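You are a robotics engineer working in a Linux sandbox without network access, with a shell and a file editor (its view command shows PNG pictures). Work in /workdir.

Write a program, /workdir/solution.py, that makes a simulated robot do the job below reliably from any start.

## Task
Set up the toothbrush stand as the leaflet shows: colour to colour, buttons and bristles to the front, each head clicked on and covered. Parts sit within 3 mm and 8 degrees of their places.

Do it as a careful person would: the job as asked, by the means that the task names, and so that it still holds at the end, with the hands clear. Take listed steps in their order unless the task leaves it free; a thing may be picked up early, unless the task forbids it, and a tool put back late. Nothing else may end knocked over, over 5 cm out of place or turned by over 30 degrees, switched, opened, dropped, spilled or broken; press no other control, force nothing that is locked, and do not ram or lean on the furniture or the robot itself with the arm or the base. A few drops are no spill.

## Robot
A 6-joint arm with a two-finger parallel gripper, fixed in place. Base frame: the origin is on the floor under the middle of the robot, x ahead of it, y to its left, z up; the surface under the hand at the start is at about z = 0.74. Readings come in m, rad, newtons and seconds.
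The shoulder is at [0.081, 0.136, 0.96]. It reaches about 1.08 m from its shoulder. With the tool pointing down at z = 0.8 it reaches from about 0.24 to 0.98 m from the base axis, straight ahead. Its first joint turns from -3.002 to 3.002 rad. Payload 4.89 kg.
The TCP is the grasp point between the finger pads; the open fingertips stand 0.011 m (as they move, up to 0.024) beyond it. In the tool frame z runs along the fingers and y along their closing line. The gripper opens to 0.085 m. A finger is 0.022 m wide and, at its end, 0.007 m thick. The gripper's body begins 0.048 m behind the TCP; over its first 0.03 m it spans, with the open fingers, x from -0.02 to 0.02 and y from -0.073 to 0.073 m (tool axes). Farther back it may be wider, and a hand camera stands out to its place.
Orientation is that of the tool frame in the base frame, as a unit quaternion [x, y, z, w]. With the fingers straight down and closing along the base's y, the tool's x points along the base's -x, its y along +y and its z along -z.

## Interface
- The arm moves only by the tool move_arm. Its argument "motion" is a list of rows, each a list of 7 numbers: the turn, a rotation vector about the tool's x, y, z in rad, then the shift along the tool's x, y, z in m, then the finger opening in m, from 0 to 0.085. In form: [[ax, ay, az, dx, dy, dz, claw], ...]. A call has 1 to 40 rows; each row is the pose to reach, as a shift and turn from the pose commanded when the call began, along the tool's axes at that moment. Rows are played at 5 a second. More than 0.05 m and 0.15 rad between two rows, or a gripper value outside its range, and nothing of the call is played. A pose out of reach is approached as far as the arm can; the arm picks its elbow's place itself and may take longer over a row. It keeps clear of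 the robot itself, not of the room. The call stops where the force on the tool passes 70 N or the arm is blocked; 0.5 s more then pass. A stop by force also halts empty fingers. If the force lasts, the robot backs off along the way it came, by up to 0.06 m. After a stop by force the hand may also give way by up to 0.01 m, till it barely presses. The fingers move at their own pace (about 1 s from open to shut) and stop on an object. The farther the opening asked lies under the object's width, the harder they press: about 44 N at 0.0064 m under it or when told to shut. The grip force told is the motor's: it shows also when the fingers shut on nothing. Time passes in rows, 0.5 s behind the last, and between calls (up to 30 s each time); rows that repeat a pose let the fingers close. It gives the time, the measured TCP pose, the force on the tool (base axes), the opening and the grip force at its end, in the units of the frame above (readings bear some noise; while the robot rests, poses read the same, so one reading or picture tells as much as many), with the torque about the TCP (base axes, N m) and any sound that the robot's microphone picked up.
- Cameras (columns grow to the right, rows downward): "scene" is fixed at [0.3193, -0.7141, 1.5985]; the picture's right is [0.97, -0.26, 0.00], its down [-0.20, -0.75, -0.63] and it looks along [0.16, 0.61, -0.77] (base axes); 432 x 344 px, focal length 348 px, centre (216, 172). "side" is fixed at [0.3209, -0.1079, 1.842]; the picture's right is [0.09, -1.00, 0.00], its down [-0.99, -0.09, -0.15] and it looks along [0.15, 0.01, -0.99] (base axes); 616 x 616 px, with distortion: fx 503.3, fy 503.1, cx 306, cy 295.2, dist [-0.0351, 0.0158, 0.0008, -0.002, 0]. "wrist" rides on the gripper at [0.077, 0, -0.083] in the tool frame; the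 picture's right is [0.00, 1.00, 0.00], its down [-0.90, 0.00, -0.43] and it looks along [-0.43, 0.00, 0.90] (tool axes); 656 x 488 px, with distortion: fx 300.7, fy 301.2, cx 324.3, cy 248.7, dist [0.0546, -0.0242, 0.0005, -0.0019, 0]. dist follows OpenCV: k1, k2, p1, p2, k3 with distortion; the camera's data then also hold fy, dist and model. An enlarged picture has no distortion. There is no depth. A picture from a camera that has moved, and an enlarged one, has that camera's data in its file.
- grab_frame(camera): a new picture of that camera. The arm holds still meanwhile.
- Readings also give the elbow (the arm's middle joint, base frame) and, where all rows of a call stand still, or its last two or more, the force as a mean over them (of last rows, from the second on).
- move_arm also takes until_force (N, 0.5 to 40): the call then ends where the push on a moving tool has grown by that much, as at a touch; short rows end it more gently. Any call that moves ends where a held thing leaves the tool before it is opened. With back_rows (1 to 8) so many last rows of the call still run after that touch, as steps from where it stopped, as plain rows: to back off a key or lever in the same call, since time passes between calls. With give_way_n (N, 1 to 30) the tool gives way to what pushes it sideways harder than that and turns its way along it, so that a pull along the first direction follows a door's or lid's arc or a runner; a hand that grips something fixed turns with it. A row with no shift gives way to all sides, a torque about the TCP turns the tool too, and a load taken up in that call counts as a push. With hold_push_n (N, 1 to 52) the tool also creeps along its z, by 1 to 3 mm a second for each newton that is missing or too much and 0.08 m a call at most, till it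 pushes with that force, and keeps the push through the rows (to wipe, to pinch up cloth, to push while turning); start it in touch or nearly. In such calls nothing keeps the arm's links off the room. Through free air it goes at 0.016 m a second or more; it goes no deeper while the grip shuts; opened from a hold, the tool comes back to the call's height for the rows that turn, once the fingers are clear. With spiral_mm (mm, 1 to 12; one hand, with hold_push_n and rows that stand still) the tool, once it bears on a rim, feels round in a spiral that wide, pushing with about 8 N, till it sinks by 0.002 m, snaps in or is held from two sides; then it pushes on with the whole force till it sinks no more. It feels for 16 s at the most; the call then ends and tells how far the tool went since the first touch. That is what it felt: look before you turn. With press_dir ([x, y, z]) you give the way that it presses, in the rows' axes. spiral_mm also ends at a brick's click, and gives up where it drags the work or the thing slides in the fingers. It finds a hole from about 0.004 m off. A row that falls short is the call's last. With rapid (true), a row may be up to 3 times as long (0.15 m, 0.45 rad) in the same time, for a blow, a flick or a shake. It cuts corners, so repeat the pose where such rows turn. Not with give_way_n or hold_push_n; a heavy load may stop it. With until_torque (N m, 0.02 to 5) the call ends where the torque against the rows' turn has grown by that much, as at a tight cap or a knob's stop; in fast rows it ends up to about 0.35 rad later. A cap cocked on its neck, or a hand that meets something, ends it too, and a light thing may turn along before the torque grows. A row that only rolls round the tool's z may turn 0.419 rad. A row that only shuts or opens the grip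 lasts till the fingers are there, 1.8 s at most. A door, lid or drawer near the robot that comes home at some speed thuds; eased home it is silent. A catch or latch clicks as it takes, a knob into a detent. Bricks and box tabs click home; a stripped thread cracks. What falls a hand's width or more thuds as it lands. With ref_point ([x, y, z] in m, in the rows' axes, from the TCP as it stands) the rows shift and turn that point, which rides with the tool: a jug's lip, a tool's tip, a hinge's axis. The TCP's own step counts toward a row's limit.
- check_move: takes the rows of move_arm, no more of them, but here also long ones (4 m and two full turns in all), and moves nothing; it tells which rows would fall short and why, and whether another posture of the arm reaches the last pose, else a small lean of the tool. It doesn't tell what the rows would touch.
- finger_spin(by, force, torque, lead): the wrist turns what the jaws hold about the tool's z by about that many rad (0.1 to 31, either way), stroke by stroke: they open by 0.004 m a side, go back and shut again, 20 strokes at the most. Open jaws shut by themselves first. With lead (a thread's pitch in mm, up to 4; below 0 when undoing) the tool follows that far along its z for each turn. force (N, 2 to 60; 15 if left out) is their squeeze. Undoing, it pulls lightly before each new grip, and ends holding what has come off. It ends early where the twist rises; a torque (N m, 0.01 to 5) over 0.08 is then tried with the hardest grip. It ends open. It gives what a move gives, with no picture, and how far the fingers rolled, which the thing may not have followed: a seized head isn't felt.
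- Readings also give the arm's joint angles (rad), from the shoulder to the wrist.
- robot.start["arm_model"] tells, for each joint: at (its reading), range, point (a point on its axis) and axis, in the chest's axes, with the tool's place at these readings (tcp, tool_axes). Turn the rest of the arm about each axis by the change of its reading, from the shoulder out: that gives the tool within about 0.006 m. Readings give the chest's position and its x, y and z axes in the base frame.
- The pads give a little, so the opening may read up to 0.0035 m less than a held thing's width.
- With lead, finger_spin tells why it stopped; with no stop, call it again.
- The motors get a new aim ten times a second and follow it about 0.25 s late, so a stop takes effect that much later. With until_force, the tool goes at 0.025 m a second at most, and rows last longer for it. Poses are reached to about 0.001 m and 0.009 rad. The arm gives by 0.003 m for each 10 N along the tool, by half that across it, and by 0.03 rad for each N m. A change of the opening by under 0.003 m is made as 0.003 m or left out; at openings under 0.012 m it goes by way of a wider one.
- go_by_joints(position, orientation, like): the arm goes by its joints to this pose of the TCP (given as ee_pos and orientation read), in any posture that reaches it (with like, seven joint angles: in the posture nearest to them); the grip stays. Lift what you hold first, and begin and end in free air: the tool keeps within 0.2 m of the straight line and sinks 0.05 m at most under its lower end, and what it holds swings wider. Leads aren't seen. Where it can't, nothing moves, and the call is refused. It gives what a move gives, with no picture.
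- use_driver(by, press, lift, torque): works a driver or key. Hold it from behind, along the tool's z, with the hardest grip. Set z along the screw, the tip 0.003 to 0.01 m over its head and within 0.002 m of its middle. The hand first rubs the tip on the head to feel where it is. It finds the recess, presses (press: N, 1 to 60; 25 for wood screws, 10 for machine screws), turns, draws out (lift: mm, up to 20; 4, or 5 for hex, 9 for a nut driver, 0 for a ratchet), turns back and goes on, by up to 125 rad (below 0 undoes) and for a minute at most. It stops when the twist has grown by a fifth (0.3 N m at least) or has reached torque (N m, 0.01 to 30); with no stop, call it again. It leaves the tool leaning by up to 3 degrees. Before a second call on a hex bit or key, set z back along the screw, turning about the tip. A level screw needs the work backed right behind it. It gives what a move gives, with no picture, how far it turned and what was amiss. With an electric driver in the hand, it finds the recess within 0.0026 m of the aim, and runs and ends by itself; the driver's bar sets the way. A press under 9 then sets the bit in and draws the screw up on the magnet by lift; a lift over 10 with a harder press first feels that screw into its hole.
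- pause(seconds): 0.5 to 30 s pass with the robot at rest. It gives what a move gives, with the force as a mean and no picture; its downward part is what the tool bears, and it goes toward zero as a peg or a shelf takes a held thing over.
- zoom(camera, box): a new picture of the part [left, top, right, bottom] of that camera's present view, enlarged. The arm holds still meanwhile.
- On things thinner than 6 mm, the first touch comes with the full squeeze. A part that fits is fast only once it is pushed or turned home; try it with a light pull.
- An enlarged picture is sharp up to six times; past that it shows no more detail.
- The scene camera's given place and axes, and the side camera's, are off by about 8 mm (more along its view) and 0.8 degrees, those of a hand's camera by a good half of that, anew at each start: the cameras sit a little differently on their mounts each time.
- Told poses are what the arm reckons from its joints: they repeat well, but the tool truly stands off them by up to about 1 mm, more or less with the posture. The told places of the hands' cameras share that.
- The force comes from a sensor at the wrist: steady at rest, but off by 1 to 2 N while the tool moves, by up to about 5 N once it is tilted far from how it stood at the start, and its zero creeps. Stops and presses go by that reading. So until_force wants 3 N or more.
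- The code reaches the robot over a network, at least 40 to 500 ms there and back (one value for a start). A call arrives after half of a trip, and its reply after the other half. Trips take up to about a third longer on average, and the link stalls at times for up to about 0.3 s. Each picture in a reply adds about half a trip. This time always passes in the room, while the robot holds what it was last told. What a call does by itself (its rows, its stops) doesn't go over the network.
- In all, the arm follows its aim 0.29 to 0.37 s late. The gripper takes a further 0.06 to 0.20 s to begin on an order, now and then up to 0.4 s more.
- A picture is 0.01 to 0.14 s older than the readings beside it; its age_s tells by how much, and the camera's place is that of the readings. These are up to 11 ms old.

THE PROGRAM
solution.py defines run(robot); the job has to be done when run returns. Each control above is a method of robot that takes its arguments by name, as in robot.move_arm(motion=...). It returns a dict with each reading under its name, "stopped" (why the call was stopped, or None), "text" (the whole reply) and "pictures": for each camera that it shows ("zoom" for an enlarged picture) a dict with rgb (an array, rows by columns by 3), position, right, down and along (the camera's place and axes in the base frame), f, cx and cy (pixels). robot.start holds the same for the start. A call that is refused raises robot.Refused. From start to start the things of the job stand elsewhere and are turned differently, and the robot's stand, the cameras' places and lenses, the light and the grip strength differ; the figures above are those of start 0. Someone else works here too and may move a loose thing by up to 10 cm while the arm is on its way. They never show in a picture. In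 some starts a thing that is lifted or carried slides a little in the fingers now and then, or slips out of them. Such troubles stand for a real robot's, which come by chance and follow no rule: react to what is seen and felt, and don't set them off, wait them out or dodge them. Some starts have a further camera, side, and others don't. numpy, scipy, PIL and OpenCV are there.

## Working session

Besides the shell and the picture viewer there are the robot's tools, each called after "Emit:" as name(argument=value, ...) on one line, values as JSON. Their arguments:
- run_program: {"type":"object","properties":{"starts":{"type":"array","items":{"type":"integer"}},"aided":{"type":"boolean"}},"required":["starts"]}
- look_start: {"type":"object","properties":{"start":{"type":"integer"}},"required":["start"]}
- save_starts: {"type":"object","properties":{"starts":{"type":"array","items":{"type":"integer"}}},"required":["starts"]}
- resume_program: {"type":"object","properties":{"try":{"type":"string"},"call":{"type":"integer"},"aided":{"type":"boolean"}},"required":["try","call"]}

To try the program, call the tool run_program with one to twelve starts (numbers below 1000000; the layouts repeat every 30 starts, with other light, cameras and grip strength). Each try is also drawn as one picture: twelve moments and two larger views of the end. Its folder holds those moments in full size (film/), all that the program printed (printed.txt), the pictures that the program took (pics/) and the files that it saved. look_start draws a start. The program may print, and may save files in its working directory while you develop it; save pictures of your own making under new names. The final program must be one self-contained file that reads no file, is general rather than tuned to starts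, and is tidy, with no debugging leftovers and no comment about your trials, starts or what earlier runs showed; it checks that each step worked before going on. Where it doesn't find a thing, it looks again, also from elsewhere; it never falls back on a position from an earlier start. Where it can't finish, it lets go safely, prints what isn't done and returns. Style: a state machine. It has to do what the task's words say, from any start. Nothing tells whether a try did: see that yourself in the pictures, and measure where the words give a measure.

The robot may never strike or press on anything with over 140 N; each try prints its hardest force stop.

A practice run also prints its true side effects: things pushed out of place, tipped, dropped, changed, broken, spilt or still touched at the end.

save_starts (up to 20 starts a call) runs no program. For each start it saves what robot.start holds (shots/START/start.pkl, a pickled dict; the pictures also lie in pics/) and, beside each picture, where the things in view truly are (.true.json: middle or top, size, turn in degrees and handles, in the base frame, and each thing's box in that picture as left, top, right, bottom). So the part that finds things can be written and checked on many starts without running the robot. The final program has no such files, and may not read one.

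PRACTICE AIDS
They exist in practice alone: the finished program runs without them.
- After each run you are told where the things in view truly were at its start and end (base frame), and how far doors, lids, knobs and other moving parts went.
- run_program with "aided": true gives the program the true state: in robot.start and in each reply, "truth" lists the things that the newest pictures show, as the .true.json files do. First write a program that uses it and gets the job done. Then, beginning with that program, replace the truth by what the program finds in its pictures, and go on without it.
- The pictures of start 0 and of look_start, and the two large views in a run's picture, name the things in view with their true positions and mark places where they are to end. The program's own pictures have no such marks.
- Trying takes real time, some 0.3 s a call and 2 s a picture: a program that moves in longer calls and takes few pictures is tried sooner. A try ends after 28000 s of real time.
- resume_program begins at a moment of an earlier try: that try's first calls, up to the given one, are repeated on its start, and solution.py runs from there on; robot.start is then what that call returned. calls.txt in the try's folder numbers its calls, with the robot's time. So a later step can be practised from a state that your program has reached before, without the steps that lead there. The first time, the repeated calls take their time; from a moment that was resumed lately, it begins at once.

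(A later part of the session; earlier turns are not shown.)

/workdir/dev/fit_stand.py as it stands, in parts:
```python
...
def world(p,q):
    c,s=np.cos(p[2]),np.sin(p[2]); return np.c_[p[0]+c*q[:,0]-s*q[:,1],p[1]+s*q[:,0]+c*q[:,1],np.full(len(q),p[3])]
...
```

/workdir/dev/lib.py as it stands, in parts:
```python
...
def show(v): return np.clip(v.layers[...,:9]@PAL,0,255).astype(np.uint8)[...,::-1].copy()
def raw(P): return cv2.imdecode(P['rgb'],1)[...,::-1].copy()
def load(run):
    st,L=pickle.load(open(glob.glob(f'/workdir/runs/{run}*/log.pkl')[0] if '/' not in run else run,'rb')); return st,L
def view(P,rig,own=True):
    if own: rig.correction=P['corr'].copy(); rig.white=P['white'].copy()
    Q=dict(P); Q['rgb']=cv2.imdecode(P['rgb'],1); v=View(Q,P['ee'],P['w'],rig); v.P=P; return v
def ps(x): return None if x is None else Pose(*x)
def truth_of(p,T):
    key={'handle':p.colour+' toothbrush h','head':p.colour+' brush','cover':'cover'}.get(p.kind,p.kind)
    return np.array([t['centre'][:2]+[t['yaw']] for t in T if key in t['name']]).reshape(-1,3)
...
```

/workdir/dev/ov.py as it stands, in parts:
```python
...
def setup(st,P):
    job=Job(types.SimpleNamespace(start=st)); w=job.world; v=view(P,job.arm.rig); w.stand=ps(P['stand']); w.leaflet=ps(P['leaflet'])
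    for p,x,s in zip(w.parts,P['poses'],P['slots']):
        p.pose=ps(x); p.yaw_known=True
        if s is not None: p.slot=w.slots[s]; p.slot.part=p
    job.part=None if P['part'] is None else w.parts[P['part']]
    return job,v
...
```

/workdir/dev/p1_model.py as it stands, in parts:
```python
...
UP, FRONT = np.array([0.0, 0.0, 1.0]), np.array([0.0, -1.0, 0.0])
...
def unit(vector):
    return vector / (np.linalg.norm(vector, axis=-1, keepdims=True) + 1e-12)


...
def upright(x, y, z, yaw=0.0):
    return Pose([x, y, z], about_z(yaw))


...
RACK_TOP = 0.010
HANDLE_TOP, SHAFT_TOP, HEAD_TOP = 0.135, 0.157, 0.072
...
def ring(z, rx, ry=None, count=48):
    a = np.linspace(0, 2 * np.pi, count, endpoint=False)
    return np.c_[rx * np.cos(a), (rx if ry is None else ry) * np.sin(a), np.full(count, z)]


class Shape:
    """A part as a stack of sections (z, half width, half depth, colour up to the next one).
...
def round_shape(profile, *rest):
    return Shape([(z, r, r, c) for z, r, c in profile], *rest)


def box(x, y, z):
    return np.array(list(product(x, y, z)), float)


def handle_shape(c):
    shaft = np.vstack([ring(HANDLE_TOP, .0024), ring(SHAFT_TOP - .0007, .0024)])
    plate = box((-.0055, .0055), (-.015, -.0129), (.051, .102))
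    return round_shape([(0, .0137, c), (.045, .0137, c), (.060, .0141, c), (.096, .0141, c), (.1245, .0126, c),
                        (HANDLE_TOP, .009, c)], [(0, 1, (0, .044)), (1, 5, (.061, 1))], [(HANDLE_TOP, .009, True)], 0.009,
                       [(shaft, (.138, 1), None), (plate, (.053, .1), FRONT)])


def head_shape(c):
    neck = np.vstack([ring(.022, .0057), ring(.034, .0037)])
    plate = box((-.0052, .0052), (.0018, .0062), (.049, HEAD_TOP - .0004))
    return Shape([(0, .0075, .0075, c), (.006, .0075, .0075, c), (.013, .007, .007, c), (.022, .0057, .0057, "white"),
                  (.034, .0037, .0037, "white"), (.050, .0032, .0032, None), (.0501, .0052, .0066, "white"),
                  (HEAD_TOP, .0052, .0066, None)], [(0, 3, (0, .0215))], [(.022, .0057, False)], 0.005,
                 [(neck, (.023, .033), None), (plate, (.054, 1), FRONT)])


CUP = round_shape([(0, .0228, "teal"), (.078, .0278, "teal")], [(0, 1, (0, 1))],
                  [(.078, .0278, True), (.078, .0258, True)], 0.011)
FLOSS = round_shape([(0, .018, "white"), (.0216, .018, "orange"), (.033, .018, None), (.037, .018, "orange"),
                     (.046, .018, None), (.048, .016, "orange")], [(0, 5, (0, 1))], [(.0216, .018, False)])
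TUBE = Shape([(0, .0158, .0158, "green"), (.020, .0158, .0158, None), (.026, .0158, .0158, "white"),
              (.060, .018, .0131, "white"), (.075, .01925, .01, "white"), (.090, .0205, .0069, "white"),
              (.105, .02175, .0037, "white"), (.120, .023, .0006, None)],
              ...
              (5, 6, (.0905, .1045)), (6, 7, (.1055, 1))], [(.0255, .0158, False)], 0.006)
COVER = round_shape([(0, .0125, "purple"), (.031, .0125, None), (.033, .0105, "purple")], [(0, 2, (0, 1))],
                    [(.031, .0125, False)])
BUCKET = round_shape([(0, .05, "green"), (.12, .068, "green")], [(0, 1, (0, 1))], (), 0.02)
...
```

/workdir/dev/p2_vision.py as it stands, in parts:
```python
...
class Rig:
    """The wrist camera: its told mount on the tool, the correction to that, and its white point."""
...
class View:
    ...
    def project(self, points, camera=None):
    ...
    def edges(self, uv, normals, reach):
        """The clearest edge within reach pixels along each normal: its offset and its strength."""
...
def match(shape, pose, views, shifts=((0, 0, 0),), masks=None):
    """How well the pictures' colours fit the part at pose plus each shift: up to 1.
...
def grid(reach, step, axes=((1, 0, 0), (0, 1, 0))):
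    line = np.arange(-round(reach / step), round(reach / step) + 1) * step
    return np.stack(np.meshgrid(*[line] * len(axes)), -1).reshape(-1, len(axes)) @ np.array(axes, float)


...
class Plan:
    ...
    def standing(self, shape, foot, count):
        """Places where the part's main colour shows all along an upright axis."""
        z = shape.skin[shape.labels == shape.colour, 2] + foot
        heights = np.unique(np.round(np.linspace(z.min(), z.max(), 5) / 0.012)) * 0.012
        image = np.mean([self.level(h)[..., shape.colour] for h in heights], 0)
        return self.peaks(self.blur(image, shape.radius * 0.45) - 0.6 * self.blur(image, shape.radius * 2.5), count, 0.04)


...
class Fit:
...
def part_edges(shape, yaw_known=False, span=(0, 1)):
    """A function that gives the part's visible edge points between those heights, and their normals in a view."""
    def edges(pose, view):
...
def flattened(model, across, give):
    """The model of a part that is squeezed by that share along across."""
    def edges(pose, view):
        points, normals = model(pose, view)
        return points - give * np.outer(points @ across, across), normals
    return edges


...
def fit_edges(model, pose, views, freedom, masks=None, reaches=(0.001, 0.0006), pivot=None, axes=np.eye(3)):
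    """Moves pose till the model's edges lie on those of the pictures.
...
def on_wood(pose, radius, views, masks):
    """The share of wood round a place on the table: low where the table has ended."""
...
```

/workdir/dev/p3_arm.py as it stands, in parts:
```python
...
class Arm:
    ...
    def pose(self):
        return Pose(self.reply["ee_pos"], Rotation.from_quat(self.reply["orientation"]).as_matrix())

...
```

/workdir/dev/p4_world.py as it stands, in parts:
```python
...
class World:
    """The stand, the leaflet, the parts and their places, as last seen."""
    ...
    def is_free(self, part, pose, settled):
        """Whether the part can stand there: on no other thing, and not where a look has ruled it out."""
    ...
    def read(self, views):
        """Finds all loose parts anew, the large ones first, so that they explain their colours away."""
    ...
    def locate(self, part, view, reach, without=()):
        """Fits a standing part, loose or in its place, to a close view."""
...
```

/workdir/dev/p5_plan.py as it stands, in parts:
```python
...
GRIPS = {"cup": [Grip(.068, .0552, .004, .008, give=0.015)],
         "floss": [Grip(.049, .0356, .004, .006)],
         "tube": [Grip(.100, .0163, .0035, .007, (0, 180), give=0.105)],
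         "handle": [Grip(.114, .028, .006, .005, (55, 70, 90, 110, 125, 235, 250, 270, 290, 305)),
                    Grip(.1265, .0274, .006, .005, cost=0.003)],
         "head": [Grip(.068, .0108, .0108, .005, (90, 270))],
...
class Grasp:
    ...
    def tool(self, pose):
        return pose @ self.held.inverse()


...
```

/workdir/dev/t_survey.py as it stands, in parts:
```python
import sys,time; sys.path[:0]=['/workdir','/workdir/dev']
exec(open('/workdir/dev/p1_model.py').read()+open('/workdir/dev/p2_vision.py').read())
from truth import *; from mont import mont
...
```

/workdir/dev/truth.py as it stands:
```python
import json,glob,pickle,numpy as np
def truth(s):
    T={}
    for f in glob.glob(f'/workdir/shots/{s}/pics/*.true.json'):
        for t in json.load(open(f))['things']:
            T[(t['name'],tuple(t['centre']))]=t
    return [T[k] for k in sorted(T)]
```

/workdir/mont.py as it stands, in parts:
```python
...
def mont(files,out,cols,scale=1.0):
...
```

```bash
cd /workdir && for s in 30 31 32 34 35 36 37 38; do echo "### $s"; grep -h 'held ' runs/017_start$s/dbg.txt | grep foot | awk '{$1=$1};1' | sed -e 's/held //' | python3 -c "
import sys,re
out=[]
for l in sys.stdin:
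    m=re.match(r'\[(\d+)\] (.*) foot \[(.*?)\] turn \[(.*?)\] share (\S+) (\d+)',l)
    f=[float(x) for x in m[3].split()]; t=[float(x) for x in m[4].split()]
    out.append('%s:%s(%.1f %.1f %.1f|%.1f|%.2f)'%(m[1],m[2].split()[-1],*f,t[1],float(m[5])))
print(' '.join(out))"; done; grep -h -B3 -A2 'TROUBLE' runs/017_start34/dbg.txt | cut -c1-150 | head -40
```

```text
### 30
49:cup(-1.4 -0.7 0.5|0.4|0.80) 67:cup(-1.3 -0.4 0.6|0.4|0.70) 88:floss(0.5 -0.2 0.5|-0.8|0.92) 111:tube(-0.1 -0.0 0.9|0.1|0.65) 134:handle(-0.3 0.2 -0.1|0.2|0.61) 153:handle(-0.2 0.1 0.0|0.1|0.63) 174:handle(-2.7 -0.5 -0.5|1.2|0.39)
### 31
49:cup(-1.2 -0.7 0.6|0.4|0.75) 69:cup(-1.0 -0.5 0.4|0.3|0.69) 87:floss(0.6 -0.5 -0.2|-0.9|0.92) 132:tube(0.9 -0.5 -0.6|-0.2|0.70) 151:handle(-0.3 0.2 -0.5|0.1|0.64) 174:handle(-0.8 -0.7 -0.7|0.3|0.44)
### 32
49:cup(-1.0 -0.2 0.3|0.4|0.72) 64:cup(-1.5 -0.4 -0.1|0.9|0.72) 85:floss(-0.0 -0.1 -0.6|-0.6|0.93) 105:tube(0.5 -0.3 0.1|-0.1|0.65) 124:handle(0.5 0.9 -0.4|0.0|0.65) 149:handle(-2.0 0.3 0.1|1.0|0.39)
### 34
68:cup(-0.5 -0.3 0.9|0.4|0.75) 107:cup(-1.0 -0.1 0.7|0.3|0.77) 142:floss(0.2 -0.0 -0.2|-0.8|0.91) 165:tube(1.3 0.8 -0.1|-0.3|0.73) 186:handle(0.0 0.1 -0.3|0.1|0.59) 211:handle(-0.2 -0.3 -0.1|0.2|0.72) 231:handle(-1.1 -0.4 -0.5|0.2|0.59) 254:handle(-0.1 0.9 -0.3|0.1|0.69) 277:head(-0.4 -0.4 1.5|0.6|0.99) 309:head(0.1 -0.4 0.4|0.2|0.75) 341:head(-0.2 -0.1 0.3|0.4|0.77) 372:head(-0.6 0.3 1.4|0.7|0.97) 403:cover(0.4 -0.1 -0.5|0.1|0.84) 424:cover(0.3 -0.2 -0.5|0.3|0.90) 443:cover(0.3 -0.1 -0.5|0.3|0.98)
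### 35
49:cup(-1.3 -0.5 0.7|0.5|0.76) 70:cup(-1.2 0.5 0.2|0.5|0.23)
### 36
49:cup(-1.0 -0.5 0.6|0.3|0.83) 69:cup(-1.3 -0.4 0.6|0.3|0.76) 86:floss(0.6 -0.4 -0.0|-0.8|0.91) 110:tube(0.2 -0.1 -0.5|0.1|0.74) 130:handle(-0.2 -0.1 -0.4|0.3|0.71) 151:handle(-0.3 0.1 -0.1|0.1|0.73) 170:handle(0.0 -0.2 -0.2|0.1|0.62) 191:handle(0.3 0.2 -0.1|-0.0|0.65) 214:head(-0.5 -0.1 1.2|0.7|0.99) 247:head(-0.4 -0.3 0.8|0.6|0.74) 278:head(-0.3 -0.3 1.3|0.5|0.78) 306:head(-0.2 -0.2 1.3|0.5|0.88) 339:cover(0.4 -0.3 -0.5|0.2|0.86) 358:cover(0.3 -0.3 -0.6|0.3|0.84) 374:cover(0.0 -0.4 -0.6|0.3|1.00) 391:cover(0.5 -0.3 -0.5|0.2|0.94)
### 37
47:cup(-1.2 -0.2 0.5|0.4|0.76) 68:cup(-1.2 -0.2 0.6|0.4|0.81) 89:floss(0.4 0.0 -0.4|-0.7|0.90) 212:handle(-0.3 -0.8 -0.3|0.3|0.67) 234:handle(-0.1 0.2 -0.1|0.2|0.65) 256:handle(0.2 -0.1 -0.1|-0.0|0.66) 281:handle(-1.8 1.0 -0.1|0.8|0.40)
### 38
45:cup(-1.2 -0.1 0.5|0.4|0.78) 66:cup(-0.8 -0.1 0.5|0.1|0.68) 86:floss(0.2 -0.0 -0.1|-0.6|0.89) 109:tube(0.5 0.1 0.0|-0.1|0.65) 129:handle(0.1 -0.3 -0.1|0.2|0.67) 152:handle(-0.4 0.1 -0.1|0.0|0.69) 172:handle(-0.5 1.1 -0.2|0.3|0.67) 193:handle(-0.1 0.9 -0.2|0.1|0.70) 216:head(-0.6 -0.1 1.5|0.7|0.97) 246:head(-0.3 -0.4 0.6|0.5|0.75) 253:head(-0.3 -0.1 0.3|0.5|0.85) 287:head(-0.5 -0.1 0.6|0.6|0.75) 316:head(-0.5 0.1 1.3|0.6|0.96) 323:head(-0.2 0.0 0.3|0.3|0.90) 355:cover(0.5 -0.0 -0.6|0.2|0.90) 374:cover(0.5 -0.1 -0.5|0.2|0.92) 391:cover(0.3 -0.0 -0.7|0.2|0.96) 405:cover(0.3 0.0 -0.6|0.2|1.00)
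[38]    TRUE rinse cup [ 0.568 -0.061  0.779] -126.0000 {'tilt': 0, 'foot_top_z': [0.74, 0.818]}
[38]    there? cup 0.0000
[39]    locate cup moved [7.4015 2.6691] at [ 0.5477 -0.1488] yaw 0.0 share 0.0949 30 colour 0.0000
[39] !! TROUBLE APPROACH the cup isn't where it was
[39] == RECOVER left cup t 75.2000
[40]    play 2  [ 0.5401 -0.1516  0.8593] F [-0.1, -0.5, 0.8] w 0.0713 g 0.1000  
--
[78]    there? red head 0.7474
[78]    there? green head 0.8365
[78]    there? blue head 0.0000
[78] !! TROUBLE APPROACH the blue head isn't where it was
[78] == RECOVER right cup t 141.2000
[79]    play 2  [ 0.8153 -0.4313  0.8606] F [0.2, -0.3, 0.6] w 0.0720 g 0.0000  
--
[117]    there? floss 0.6978
[117]    there? yellow head 0.8789
[117]    there? blue head 0.0000
[117] !! TROUBLE APPROACH the blue head isn't where it was
[117] == RECOVER right floss t 207.8000
[118]    play 2  [ 0.8093 -0.26    0.868 ] F [-0.2, 0.7, -0.8] w 0.0481 g 0.1000  
--
[451]    VERIFY green cover True [ 0.5062 -0.1444  0.    ] -0.0000
[451] == CHOOSE green cover t 731.4000
[451] == APPROACH blue cover t 731.4000
[451] !! TROUBLE APPROACH there is no room to take the cover
[451] == RECOVER blue cover t 731.4000
[452]    play 6  [ 0.6606 -0.1509  1.0982] F [-0.6, -0.4, -0.6] w 0.0373 g 0.0000  
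--
[465]    play 8  [0.3903 0.2433 1.08  ] F [-0.4, 0.1, -0.1] w 0.0851 g 0.1000  
[466] == CHOOSE blue cover t 753.4000
[466] == APPROACH blue cover t 753.4000
[466] !! TROUBLE APPROACH there is no room to take the cover
[466] == RECOVER blue cover t 753.4000
[467]    play 6  [0.3905 0.2432 1.16  ] F [-0.2, 0.2, -0.7] w 0.0851 g 0.1000  
--
[480]    play 8  [0.3908 0.2434 1.0793] F [-0.2, 0.0, 0.1] w 0.0851 g 0.0000  
[481] == CHOOSE blue cover t 777.5000
[481] == APPROACH blue cover t 777.5000
[481] !! TROUBLE APPROACH there is no room to take the cover
[481] == RECOVER blue cover t 777.5000
```

```bash
cd /workdir/dev
cat > ov2.py <<'E'
from ov import *
def prior(st,P,crop=None,k=2.0):
    job,v=setup(st,P); p=job.part; pose=v.tool@ps(P['held'])
    pts,_=part_edges(p.shape,True)(pose,v); uv=v.project(pose(pts))
    lo=np.maximum(uv.min(0)-25,0).astype(int); hi=np.minimum(uv.max(0)+25,v.size).astype(int)
    im=raw(P)[lo[1]:hi[1],lo[0]:hi[0]]; k=620/im.shape[0]; im=cv2.resize(im,None,fx=k,fy=k,interpolation=cv2.INTER_CUBIC)
    for u in (uv-lo+.5)*k-.5: cv2.circle(im,tuple(int(x) for x in np.rint(u*16)),18,(255,0,255),-1,cv2.LINE_AA,4)
    return im
if __name__=='__main__':
    ims=[]
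    for a in sys.argv[1:]:
        run,calls=a.split(':'); st,L=load(run); ims+=[prior(st,min(L,key=lambda P:abs(P['call']-int(c)))) for c in calls.split(',')]
    cv2.imwrite('/tmp/m.png',np.hstack([i[:618] for i in ims]))
E
python3 ov2.py 017_start38:216,246,287,316 017_start36:247,278; grep -A14 -e '\[246\].*held' ../runs/017_start38/dbg.txt | cut -c1-150;  grep -A9 -e '\[316\].*held' ../runs/017_start38/dbg.txt | cut -c1-150
```

```text
[246]    held yellow head foot [-0.2951 -0.4246  0.5609] turn [-0.1611  0.5263 -0.0021] share 0.7500 54
[246]    locate yellow handle moved [ 0.1232 -0.3104] at [ 0.5826 -0.0139] yaw -85.2 share 0.6231 81 colour 0.3924
[246] == INSERT yellow head t 406.4000
[247]    play 3  [ 0.5823 -0.0136  0.9768] F [0.7, 0.1, 0.3] w 0.0108 g 48.6000  
[248]    play 2  [ 0.5818 -0.0136  0.9757] F [0.3, 0.2, 0.7] w 0.0108 g 49.1000  
[249]    play 2  [ 0.5818 -0.0136  0.9757] F [0.7, 0.2, 0.3] w 0.0108 g 48.9000  
[250]    play 2  [ 0.5822 -0.0135  0.9769] F [0.2, 0.6, 0.1] w 0.0108 g 48.9000  
[251]    play 14 {'until_force': 4} [ 0.583  -0.0134  0.9712] F [0.0, 0.1, 0.9] w 0.0108 g 48.9000 stopped in row 5: the force on the tool changed by 
[251]    left 20.9581 stopped in row 5: the force on the tool changed by as much as was asked; the commanded pose now lies on the row's line, as far a
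[252]    play 4  [ 0.5824 -0.0143  0.994 ] F [0.9, 0.4, -0.3] w 0.0108 g 49.0000  
[252] == AIM yellow head t 415.3000
[253]    held yellow head foot [-0.2744 -0.0601  0.3047] turn [-0.0208  0.4992 -0.0006] share 0.8493 62
[253]    locate yellow handle moved [ 0.0731 -0.1496] at [ 0.5826 -0.0137] yaw -84.8 share 0.6165 82 colour 0.3823
[253] == INSERT yellow head t 415.3000
[254]    play 3  [ 0.5815 -0.0138  0.9759] F [0.5, 0.2, 0.6] w 0.0108 g 49.2000  
[316]    held blue head foot [-0.5098  0.113   1.2962] turn [0.0746 0.6427 0.0015] share 0.9595 71
[316]    locate blue handle moved [ 0.0347 -0.0963] at [ 0.5912 -0.1256] yaw -86.1 share 0.6641 87 colour 0.3742
[316] == INSERT blue head t 506.4000
[317]    play 3  [ 0.5906 -0.1255  0.9753] F [0.1, 0.1, 0.3] w 0.0112 g 48.8000  
[318]    play 2  [ 0.5905 -0.1256  0.9754] F [-0.1, 0.1, 0.0] w 0.0112 g 48.6000  
[319]    play 2  [ 0.5915 -0.1261  0.9762] F [0.5, 0.2, 0.0] w 0.0112 g 48.4000  
[320]    play 2  [ 0.591  -0.1256  0.9752] F [0.5, -0.1, 0.5] w 0.0112 g 49.2000  
[321]    play 13 {'until_force': 4} [ 0.5908 -0.1251  0.9714] F [0.3, -0.2, -0.1] w 0.0112 g 48.7000 stopped in row 4: the force on the tool changed b
[321]    left 21.6944 stopped in row 4: the force on the tool changed by as much as was asked; the commanded pose now lies on the row's line, as far a
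[322]    play 4  [ 0.5912 -0.1257  0.9935] F [0.1, 0.2, -0.4] w 0.0108 g 48.8000  
```

View /tmp/m.png

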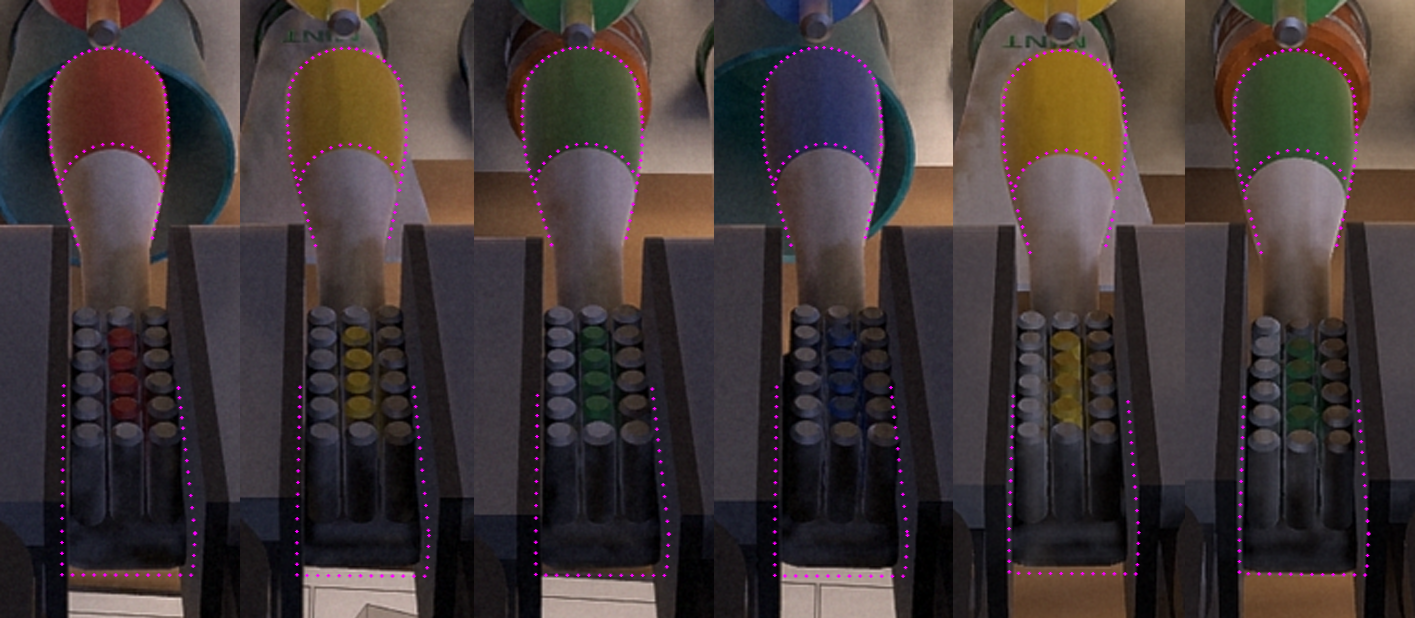

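```bash
cd /workdir/dev && sed -i 's/k=620\/im.shape\[0\]/k=480\/im.shape[0]/; s/i\[:618\]/i[:478]/' ov2.py && python3 ov2.py 017_start38:45,86,129,355 && cp /tmp/m.png /tmp/a.png && python3 ov2.py 017_start36:69,86,151,358,110 && python3 -c "
import cv2,numpy as np
a,b=cv2.imread('/tmp/a.png'),cv2.imread('/tmp/m.png'); w=max(a.shape[1],b.shape[1])
cv2.imwrite('/tmp/m.png',np.vstack([np.pad(x,((0,0),(0,w-x.shape[1]),(0,0))) for x in (a,b)]))"
```

```text
(no output)
```

View /tmp/m.png

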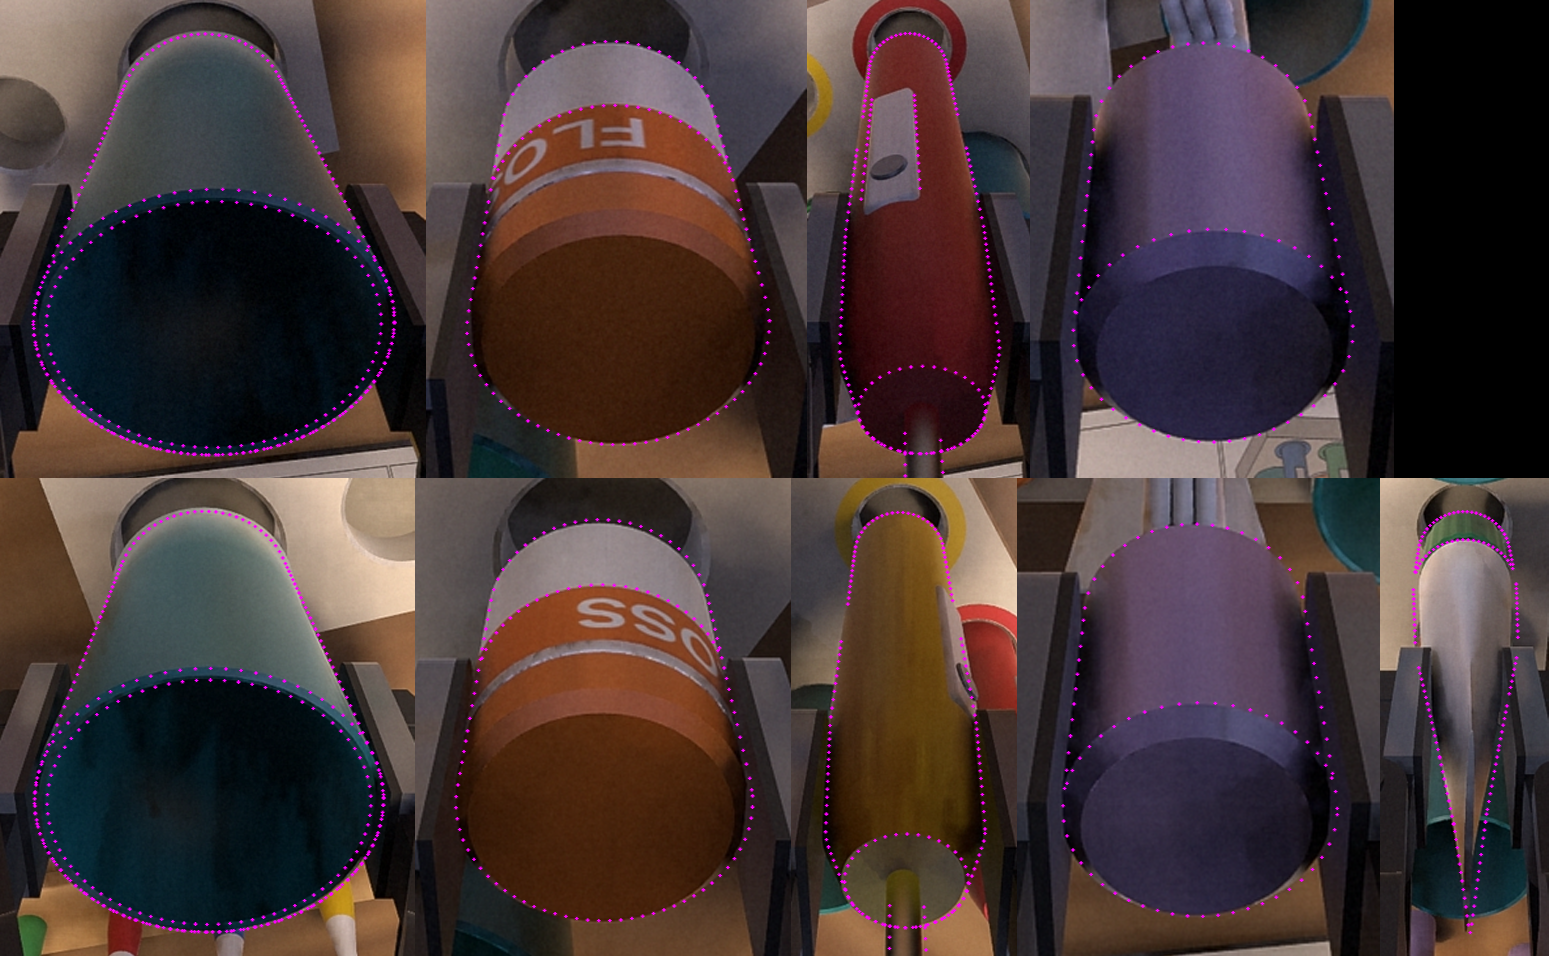

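```bash
cd /workdir/dev && cat > resid.py <<'E'
from ov import *
import collections
dbg=lambda *a:None
import lib; lib.dbg=dbg
R=collections.defaultdict(list)
runs=['016_start14','016_start3','017_start36','017_start38','017_start34']
for run in runs:
    st,L=load(run)
    for P in L:
        if P['f']<330 or P['part'] is None or 'calib' in P['tag']: continue
        job,v=setup(st,P); p=job.part
        if p.kind not in sys.argv[1:]: continue
        if P['held'] is not None:
            pose=v.tool@ps(P['held']); ax=np.c_[np.cross(v.tool.R[:,1],pose.R[:,2]),v.tool.R[:,1],pose.R[:,2]]
            model=flattened(part_edges(p.shape,p.kind=='handle'),v.tool.R[:,1]@pose.R,GRIPS[p.kind][0].give)
            f=fit_edges(model,pose,[v],[.0001,.0004,0,0,0,0],None,(.001,.0008),v.tool.t,ax); where='hand'
        else:
            if p.slot: continue
            if 'inspect' in P['tag'] and p.kind=='tube': continue
            p.yaw_known='inspect' not in P['tag']; f=job.world.locate(p,v,.008); where='table'
        if f.count<20: continue
        _,pts,uv,n,tol=f.edges[0]; W=f.pose(pts)
        sc=v.f[0]/((W-v.camera.t)@v.camera.R[:,2])
        out=unit(pts*[1,1,0])@f.pose.R.T
        d=v.project(W+out*1e-3)-v.project(W); dz=v.project(W+UP*1e-3)-v.project(W)
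        e=((uv-v.project(W))*n).sum(1); gr=(d*n).sum(1); gz=(dz*n).sum(1)
        near=(out@unit((v.camera.t-f.pose.t)*[1,1,0]))
        for q,ee,a,b,k in zip(pts,e,gr,gz,near):
            r=np.hypot(*q[:2])
            side=abs(b)<0.35*abs(a)
            zb=round(q[2]*1000/6)*6 if side else round(q[2]*1000)
            if abs(a)>0.5: R[p.kind,'side' if side else 'near' if k>0 else 'far',zb,round(r*1000/2)*2 if side else round(r*1000,0),where].append((ee/a,b/a))
last=None
for k in sorted({k[:4] for k in R}):
    s=''
    for w in('hand','table'):
        x=np.array(R.get(k+(w,),[])).reshape(-1,2)
        if len(x)>40: s+=' %s %+.2f(iqr %.2f dz/dr %.1f n%d)'%(w,np.median(x[:,0]),np.subtract(*np.percentile(x[:,0],[75,25])),np.median(x[:,1]),len(x))
    if s: print(*k,s)
E
python3 resid.py cup floss cover head handle 2>&1 | tail -90
```

```text
cover far 31 12.0  hand -0.30(iqr 0.33 dz/dr 0.9 n206) table -0.19(iqr 0.07 dz/dr 0.6 n310)
cover far 33 10.0  hand -0.14(iqr 0.28 dz/dr 1.1 n112)
cover near 0 12.0  hand -0.05(iqr 0.19 dz/dr -0.5 n228) table -0.02(iqr 0.04 dz/dr -0.4 n107)
cover near 31 12.0  hand -0.08(iqr 0.22 dz/dr -0.7 n220) table -0.04(iqr 0.04 dz/dr -0.4 n168)
cover side 0 12  hand -0.09(iqr 0.14 dz/dr -0.2 n117) table -0.05(iqr 0.05 dz/dr -0.2 n323)
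cover side 6 12  table -0.08(iqr 0.03 dz/dr -0.0 n70)
cover side 12 12  table -0.08(iqr 0.04 dz/dr -0.0 n47)
cover side 18 12  table -0.09(iqr 0.02 dz/dr -0.0 n65)
cover side 24 12  table -0.09(iqr 0.03 dz/dr -0.0 n72)
cover side 30 12  table -0.09(iqr 0.07 dz/dr 0.0 n485)
cup far 78 25.0  hand +0.34(iqr 0.16 dz/dr 0.7 n66)
cup far 78 26.0  hand +0.17(iqr 0.25 dz/dr 1.3 n266) table +0.08(iqr 0.11 dz/dr 0.5 n304)
cup far 78 27.0  hand +0.12(iqr 0.23 dz/dr 0.9 n176)
cup far 78 28.0  hand +0.07(iqr 0.30 dz/dr 1.3 n647) table +0.08(iqr 0.28 dz/dr 0.6 n810)
cup near 0 23.0  hand +0.73(iqr 0.20 dz/dr -0.4 n58)
cup near 78 26.0  hand +0.08(iqr 0.24 dz/dr -0.6 n209) table -0.01(iqr 0.07 dz/dr -0.4 n48)
cup near 78 28.0  hand +0.06(iqr 0.18 dz/dr -0.6 n191) table +0.08(iqr 0.08 dz/dr -0.4 n41)
cup side 0 22  hand +0.80(iqr 0.49 dz/dr -0.3 n139) table -0.06(iqr 0.90 dz/dr -0.2 n54)
cup side 12 24  hand -0.18(iqr 1.14 dz/dr -0.1 n50)
cup side 18 24  hand +0.29(iqr 0.70 dz/dr -0.1 n49)
cup side 24 24  hand +0.06(iqr 0.21 dz/dr -0.1 n47)
cup side 30 24  hand -0.02(iqr 0.19 dz/dr -0.1 n46)
cup side 36 24  hand +0.03(iqr 0.16 dz/dr -0.1 n53)
cup side 42 26  hand +0.08(iqr 0.17 dz/dr -0.1 n42)
cup side 48 26  hand +0.16(iqr 0.21 dz/dr -0.1 n53)
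cup side 54 26  hand +0.19(iqr 0.24 dz/dr -0.1 n43)
cup side 78 26  table +0.04(iqr 0.10 dz/dr -0.1 n459)
cup side 78 28  table +0.14(iqr 0.09 dz/dr 0.1 n854)
floss far 46 18.0  hand -0.16(iqr 0.24 dz/dr 0.8 n88) table +0.00(iqr 0.05 dz/dr 0.5 n137)
floss far 48 16.0  hand -0.05(iqr 0.15 dz/dr 1.1 n44)
floss near 0 18.0  hand -0.44(iqr 0.16 dz/dr -0.4 n55)
floss near 22 18.0  hand -0.03(iqr 0.17 dz/dr -0.5 n85)
floss side 0 18  hand -0.19(iqr 0.20 dz/dr -0.2 n87) table -0.21(iqr 0.17 dz/dr -0.2 n143)
floss side 24 18  hand +0.11(iqr 0.14 dz/dr -0.2 n62) table +0.10(iqr 0.09 dz/dr -0.2 n144)
floss side 48 18  table -0.00(iqr 0.04 dz/dr 0.2 n84)
handle far 135 9.0  hand -0.04(iqr 0.13 dz/dr 0.9 n553) table -0.00(iqr 0.09 dz/dr 0.6 n966)
handle far 156 2.0  table -0.12(iqr 0.20 dz/dr 0.6 n144)
handle near 0 14.0  table -0.16(iqr 0.18 dz/dr -0.5 n250)
handle near 135 9.0  hand -0.03(iqr 0.19 dz/dr -0.8 n216) table -0.05(iqr 0.10 dz/dr -0.6 n359)
handle side 0 14  hand +0.06(iqr 0.48 dz/dr -0.2 n484) table +0.13(iqr 0.22 dz/dr -0.2 n816)
handle side 6 14  hand +0.20(iqr 0.56 dz/dr -0.0 n62) table +0.32(iqr 0.18 dz/dr 0.0 n142)
handle side 12 14  hand +0.19(iqr 0.69 dz/dr -0.0 n60) table +0.32(iqr 0.21 dz/dr 0.0 n133)
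handle side 18 14  hand +0.12(iqr 0.59 dz/dr -0.0 n61) table +0.31(iqr 0.23 dz/dr 0.0 n151)
handle side 24 14  hand +0.08(iqr 0.52 dz/dr -0.0 n63) table +0.28(iqr 0.23 dz/dr 0.0 n130)
handle side 30 14  hand +0.06(iqr 0.44 dz/dr -0.0 n56) table +0.26(iqr 0.31 dz/dr 0.0 n128)
handle side 36 14  hand +0.09(iqr 0.53 dz/dr -0.0 n64) table +0.25(iqr 0.35 dz/dr 0.0 n119)
handle side 42 14  hand +0.19(iqr 0.45 dz/dr -0.0 n44) table +0.22(iqr 0.32 dz/dr -0.0 n84)
handle side 60 14  hand -0.09(iqr 0.60 dz/dr 0.0 n49) table -0.08(iqr 0.28 dz/dr 0.0 n56)
handle side 66 14  hand -0.03(iqr 0.58 dz/dr -0.0 n87) table -0.10(iqr 0.24 dz/dr 0.0 n156)
handle side 72 14  hand +0.02(iqr 0.51 dz/dr 0.0 n91) table -0.07(iqr 0.23 dz/dr 0.0 n172)
handle side 78 14  hand +0.02(iqr 0.55 dz/dr -0.0 n91) table -0.10(iqr 0.25 dz/dr 0.0 n162)
handle side 84 14  hand +0.01(iqr 0.49 dz/dr -0.0 n85) table -0.10(iqr 0.28 dz/dr 0.0 n149)
handle side 90 14  hand +0.12(iqr 0.51 dz/dr 0.0 n53) table -0.09(iqr 0.26 dz/dr 0.0 n165)
handle side 96 14  table -0.08(iqr 0.23 dz/dr 0.0 n265)
handle side 102 14  table +0.01(iqr 0.25 dz/dr 0.1 n204)
handle side 108 14  table +0.02(iqr 0.19 dz/dr 0.1 n192)
handle side 114 14  table +0.03(iqr 0.15 dz/dr 0.1 n182)
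handle side 120 12  table +0.03(iqr 0.12 dz/dr 0.1 n188)
handle side 126 12  hand +0.29(iqr 0.16 dz/dr 0.3 n45) table +0.13(iqr 0.30 dz/dr 0.2 n543)
handle side 132 8  hand +0.01(iqr 0.14 dz/dr -0.0 n130) table -0.01(iqr 0.09 dz/dr -0.0 n525)
handle side 132 10  hand +0.09(iqr 0.21 dz/dr 0.3 n116) table -0.03(iqr 0.26 dz/dr 0.3 n201)
handle side 138 2  hand -0.04(iqr 0.14 dz/dr -0.0 n57) table +0.01(iqr 0.15 dz/dr -0.0 n91)
handle side 144 2  hand -0.08(iqr 0.21 dz/dr -0.0 n122) table +0.02(iqr 0.11 dz/dr 0.0 n206)
handle side 150 2  table +0.02(iqr 0.09 dz/dr -0.0 n178)
handle side 156 2  table -0.01(iqr 0.08 dz/dr 0.0 n193)
head far 72 6.0  table -0.39(iqr 0.14 dz/dr 0.6 n100)
head far 72 7.0  table -0.44(iqr 0.20 dz/dr 0.7 n74)
head near 0 7.0  hand +0.06(iqr 0.19 dz/dr -0.4 n229) table +0.07(iqr 0.05 dz/dr -0.5 n274)
head near 22 6.0  hand -0.50(iqr 0.21 dz/dr -0.5 n196) table -0.48(iqr 0.13 dz/dr -0.5 n286)
head side 0 8  hand +0.06(iqr 0.11 dz/dr -0.1 n304) table +0.03(iqr 0.07 dz/dr -0.2 n726)
head side 6 8  hand -0.04(iqr 0.14 dz/dr 0.0 n181) table -0.05(iqr 0.11 dz/dr 0.1 n328)
head side 12 6  hand +0.10(iqr 0.21 dz/dr 0.1 n88) table +0.10(iqr 0.16 dz/dr 0.1 n163)
head side 12 8  hand +0.13(iqr 0.18 dz/dr 0.1 n88) table +0.14(iqr 0.09 dz/dr 0.1 n133)
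head side 18 6  hand +0.06(iqr 0.21 dz/dr 0.1 n141) table +0.05(iqr 0.29 dz/dr 0.1 n249)
head side 24 4  table +0.05(iqr 0.06 dz/dr 0.2 n50)
head side 24 6  hand -0.11(iqr 0.36 dz/dr -0.1 n199) table -0.22(iqr 0.37 dz/dr -0.1 n444)
head side 30 4  hand +0.02(iqr 0.14 dz/dr 0.2 n134) table +0.01(iqr 0.07 dz/dr 0.2 n222)
head side 54 6  table +0.20(iqr 0.26 dz/dr 0.0 n62)
head side 60 6  table +0.15(iqr 0.27 dz/dr 0.0 n123)
head side 66 6  table +0.18(iqr 0.30 dz/dr -0.0 n119)
head side 72 6  table +0.15(iqr 0.32 dz/dr 0.0 n152)
```

```bash
cd /workdir/dev && python3 - <<'E'
p='p1_model.py'; s=open(p).read()
old=s[s.index('def handle_shape(c):'):s.index('TUBE = Shape(')]
new='''def handle_shape(c):
    shaft = np.vstack([ring(HANDLE_TOP, .0024), ring(SHAFT_TOP - .0008, .0024)])
    plate = box((-.0055, .0055), (-.015, -.0129), (.051, .102))
    return round_shape([(0, .0134, None), (.001, .014, c), (.045, .014, c), (.060, .014, c), (.096, .014, c),
                        (.1245, .0127, c), (HANDLE_TOP, .009, c)], [(0, 2, (0, .044)), (2, 6, (.061, 1))],
                       [(HANDLE_TOP, .009, True)], 0.009, [(shaft, (.138, 1), None), (plate, (.053, .1), FRONT)])


def head_shape(c):
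    neck = np.vstack([ring(.023, .0056), ring(.034, .0037)])
    plate = box((-.0053, .0053), (.0018, .0062), (.049, .071))
    return Shape([(0, .0075, .0075, c), (.006, .0075, .0075, c), (.013, .0071, .0071, c), (.023, .0056, .0056, "white"),
                  (.034, .0037, .0037, "white"), (.050, .0032, .0032, None), (.0501, .0052, .0066, "white"),
                  (HEAD_TOP, .0052, .0066, None)], [(0, 3, (0, .0225))], [(.023, .0056, False)], 0.005,
                 [(neck, (.025, .033), None), (plate, (.054, 1), FRONT)])


CUP = round_shape([(0, .0234, "teal"), (.022, .0238, "teal"), (.078, .0279, "teal")], [(0, 1, (0, .021)), (1, 2, (.023, 1))],
                  [(.078, .0279, True), (.078, .0259, True)], 0.011)
FLOSS = round_shape([(0, .0174, None), (.001, .0178, "white"), (.0216, .018, "orange"), (.033, .018, None),
                     (.037, .018, "orange"), (.046, .018, None), (.048, .016, "orange")], [(0, 6, (0, 1))],
                    [(.0216, .018, False)])
'''
s=s.replace(old,new)
s=s.replace('''COVER = round_shape([(0, .0125, "purple"), (.031, .0125, None), (.033, .0105, "purple")], [(0, 2, (0, 1))],
                    [(.031, .0125, False)])''','''COVER = round_shape([(0, .0124, "purple"), (.0308, .0124, None), (.0328, .0104, "purple")], [(0, 2, (0, 1))],
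                    [(.0308, .0124, False), (.0328, .0104, True)])''')
open(p,'w').write(s)
E
python3 resid.py cup floss cover head handle tube 2>&1 | awk '{for(i=5;i<=NF;i++) if($i ~ /^[+-]/){v=$i+0; if(v>0.17||v<-0.17){print; break}}}'
```

```text
cover near 0 12.0  hand +0.08(iqr 0.16 dz/dr -0.5 n221) table +0.09(iqr 0.06 dz/dr -0.4 n109)
cover near 31 12.0  hand -0.06(iqr 0.13 dz/dr -0.7 n236) table -0.02(iqr 0.04 dz/dr -0.4 n185)
cover near 33 10.0  hand -0.09(iqr 0.15 dz/dr -0.7 n259) table -0.04(iqr 0.04 dz/dr -0.5 n149)
cover side 0 12  hand +0.05(iqr 0.10 dz/dr -0.2 n128) table +0.05(iqr 0.05 dz/dr -0.2 n312)
cup near 0 23.0  hand +0.09(iqr 0.15 dz/dr -0.4 n62)
cup near 78 26.0  hand -0.01(iqr 0.30 dz/dr -0.6 n211) table -0.11(iqr 0.08 dz/dr -0.4 n48)
cup near 78 28.0  hand -0.07(iqr 0.24 dz/dr -0.6 n194) table -0.02(iqr 0.06 dz/dr -0.4 n41)
cup side 0 24  hand +0.39(iqr 0.43 dz/dr -0.2 n318) table +0.45(iqr 0.17 dz/dr -0.2 n329)
cup side 30 24  hand +0.21(iqr 0.32 dz/dr -0.1 n52)
cup side 36 24  hand +0.26(iqr 0.32 dz/dr -0.1 n51)
cup side 48 26  hand +0.31(iqr 0.23 dz/dr -0.1 n55)
cup side 54 26  hand +0.27(iqr 0.29 dz/dr -0.1 n43)
floss near 0 17.0  hand +0.06(iqr 0.12 dz/dr -0.4 n41)
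floss near 22 18.0  hand -0.10(iqr 0.14 dz/dr -0.5 n85)
floss side 0 18  hand +0.14(iqr 0.11 dz/dr -0.2 n77) table +0.10(iqr 0.06 dz/dr -0.2 n140)
floss side 24 18  hand +0.05(iqr 0.17 dz/dr -0.2 n65) table +0.03(iqr 0.12 dz/dr -0.2 n149)
handle near 1 14.0  table -0.04(iqr 0.11 dz/dr -0.5 n272)
handle near 135 9.0  hand -0.02(iqr 0.19 dz/dr -0.8 n215) table -0.04(iqr 0.10 dz/dr -0.6 n358)
handle side 0 14  hand +0.02(iqr 0.45 dz/dr -0.2 n502) table +0.02(iqr 0.15 dz/dr -0.2 n848)
head near 0 7.0  hand +0.01(iqr 0.15 dz/dr -0.4 n229) table -0.03(iqr 0.04 dz/dr -0.5 n275)
head near 23 6.0  hand +0.05(iqr 0.13 dz/dr -0.5 n198) table +0.03(iqr 0.04 dz/dr -0.5 n289)
head side 0 8  hand +0.05(iqr 0.13 dz/dr -0.1 n304) table -0.00(iqr 0.07 dz/dr -0.2 n723)
tube side 0 16  hand -0.18(iqr 0.43 dz/dr -0.3 n72) table +0.00(iqr 0.24 dz/dr -0.2 n147)
tube side 24 14  hand -0.17(iqr 0.25 dz/dr -0.2 n48)
tube side 24 16  table +0.01(iqr 0.17 dz/dr -0.2 n127)
```

```bash
cd /workdir/dev && python3 - <<'E'
p='p1_model.py'; s=open(p).read()
old=s[s.index('CUP = round_shape'):s.index('FLOSS = ')]
s=s.replace(old,'''CUP = round_shape([(0, .0234, None), (.001, .0239, "teal"), (.022, .024, "teal"), (.078, .0279, "teal")],
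                  [(0, 2, (0, .021)), (2, 3, (.023, 1))], [(.078, .0279, True), (.078, .0259, True)], 0.011)
''')
open(p,'w').write(s)
E
cat > t_read.py <<'E'
from lib import *
import lib,multiprocessing as mp
def surveys(L):
    out=[];cur=[]
    for P in L:
        if 'sweep' in P['tag'] or ('calibrate' in P['tag'] and P['f']<330): cur.append(P)
        elif 'calibrate' not in P['tag'] and cur: out.append((cur,P)); cur=[]
    return out
def world_at(st,P):
    w=World(); w.stand=ps(P['stand'])
    for p,x,s in zip(w.parts,P['poses'],P['slots']):
        if s is not None: p.pose=ps(x); p.yaw_known=True; p.slot=w.slots[s]; p.slot.part=p
    return w
def alltruth(Ps,layout):
    T={}
    for P in Ps:
        for t in P.get('truth') or []: T[t['name'],tuple(np.round(t['centre'],2))]=t
    return list(T.values()) or truth(layout)
def one(run):
    st,L=load(run); rig=Rig(st); out=[]
    for k,(Ps,nxt) in enumerate(surveys(L)[:NS]):
        rig.correction,rig.white=nxt['corr'].copy(),nxt['white'].copy()
        V=[view(P,rig,False) for P in Ps]; w=world_at(st,nxt); T=alltruth(Ps,int(run.split('start')[1])%30)
        G={}; og=w.guesses
        def g(part,*a): G[part.name]=og(part,*a); return G[part.name]
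        w.guesses=g; t0=time.time(); w.read(V); s=''
        for name,gs in G.items():
            p=next(p for p in w.parts if p.name==name); t=truth_of(p,T); n=sum(q.name==name and q.slot is None for q in w.parts)
            ok=[sc for sc,po in gs if len(t) and np.linalg.norm(t[:,:2]-po(p.shape.middle)[:2],axis=1).min()<.012]
            bad=[(round(sc,2),tuple(po.t[:2].round(2).tolist())) for sc,po in gs if not(len(t) and np.linalg.norm(t[:,:2]-po(p.shape.middle)[:2],axis=1).min()<.012)]
            wrong=[q for q in w.parts if q.name==name and q.slot is None and (q.pose is None or not len(t) or np.linalg.norm(t[:,:2]-q.pose(q.shape.middle)[:2],axis=1).min()>.012)]
            if wrong or min(ok[:n]+[1])<.5 or bad and bad[0][0]>min(ok[:n]+[1])-.2: s+=' | %s%s ok%s bad%s'%('**' if wrong else '',name,np.round(ok,2),bad[:2])
        out.append('%s/%d %.0fs%s'%(run,k,time.time()-t0,s))
    return '\n'.join(out)
NS=1
if __name__=='__main__':
    if sys.argv[1].isdigit(): NS=int(sys.argv.pop(1))
    with mp.Pool(2) as p: print('\n'.join(p.map(one,sys.argv[1:])))
E
python3 t_read.py 016_start14 016_start3 017_start3{0,1,2,4,5,6,7,8}; python3 -c "
from lib import *
st,L=load('017_start34'); print([t['name'] for t in L[3]['truth']])"
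```

```text
016_start14/0 7s | **red head ok[] bad[] | **blue head ok[] bad[(0.85, (0.79, -0.39))]
016_start3/0 9s | floss ok[0.45] bad[(0.27, (0.66, -0.06)), (0.26, (0.61, -0.25))] | cover ok[0.83 0.47 0.43 0.31] bad[] | **blue head ok[] bad[(0.8, (0.63, -0.39))]
017_start30/0 7s | floss ok[0.43] bad[(0.22, (0.64, -0.05))]
017_start31/0 7s | **blue head ok[] bad[(0.85, (0.73, -0.43))]
017_start32/0 8s | **red head ok[] bad[] | **blue head ok[] bad[(0.9, (0.62, -0.24))]
017_start34/0 6s | **cover ok[0.81 0.76 0.62 0.48] bad[(0.76, (1.07, 0.45))] | **red head ok[] bad[] | **blue head ok[] bad[(0.8, (0.74, -0.38))]
017_start35/0 6s | **blue head ok[] bad[(0.87, (0.67, -0.25))]
017_start36/0 6s | **blue head ok[] bad[(0.81, (0.73, -0.14))]
017_start37/0 6s | **blue head ok[] bad[(0.81, (0.58, -0.34))]
017_start38/0 6s | **blue head ok[] bad[(0.87, (0.78, -0.26))]
['toothbrush stand', 'red toothbrush handle', 'head cover', 'yellow toothbrush handle', 'head cover', 'green toothbrush handle', 'head cover', 'blue toothbrush handle', 'head cover', 'rinse cup', 'toothpaste tube', 'floss pot', 'rinse cup', 'red brush head', 'yellow brush head', 'green brush head']
```

```bash
cd /workdir/dev && cat > t1.py <<'E'
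from t_read import *
ims=[]
for run in ['016_start14','017_start34']:
    st,L=load(run); rig=Rig(st); Ps,nxt=surveys(L)[0]
    rig.correction,rig.white=nxt['corr'].copy(),nxt['white'].copy()
    V=[view(P,rig,False) for P in Ps]; w=world_at(st,nxt); T=alltruth(Ps,int(run.split('start')[1])%30)
    og=w.guesses
    def g(part,plan,masks,settled):
        if part.name=='red head':
            t=truth_of(part,T)[0]; c=plan.standing(part.shape,RACK_TOP,200); d=np.linalg.norm(c-t[:2],axis=1); print(len(c),'rank',d.argmin(),d.min())
            pose=upright(*t[:2],w.table+RACK_TOP); print(w.is_free(part,pose,settled),on_wood(pose,part.shape.radius,V,masks),match(part.shape,pose,V,grid(.008,.008),masks).max(),match(part.shape,pose,V,masks=masks))
            z=part.shape.skin[part.shape.labels==part.shape.colour,2]+RACK_TOP; print(np.unique(np.round(np.linspace(z.min(), z.max(), 5) / 0.012)) * 0.012)
        return og(part,plan,masks,settled)
    w.guesses=g; w.read(V)
for v in V:
    uv=v.project([1.07,.45,.755])
    if (uv>0).all() and (uv<v.size).all():
        for im in(raw(v.P),show(v)): cv2.circle(im,tuple(uv.astype(int)),18,(0,0,255),1); ims.append(im)
mont(ims[:4],'/tmp/m.png',2,1.0)
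E
python3 t1.py
```

```text
162 rank 26 0.004472135954999683
True 0.7202744 0.7991551272689809 [0.799]
[0.012 0.024 0.036]
138 rank 25 0.0039999999999994484
True 0.7335459 0.7261896880424816 [0.726]
[0.012 0.024 0.036]
```

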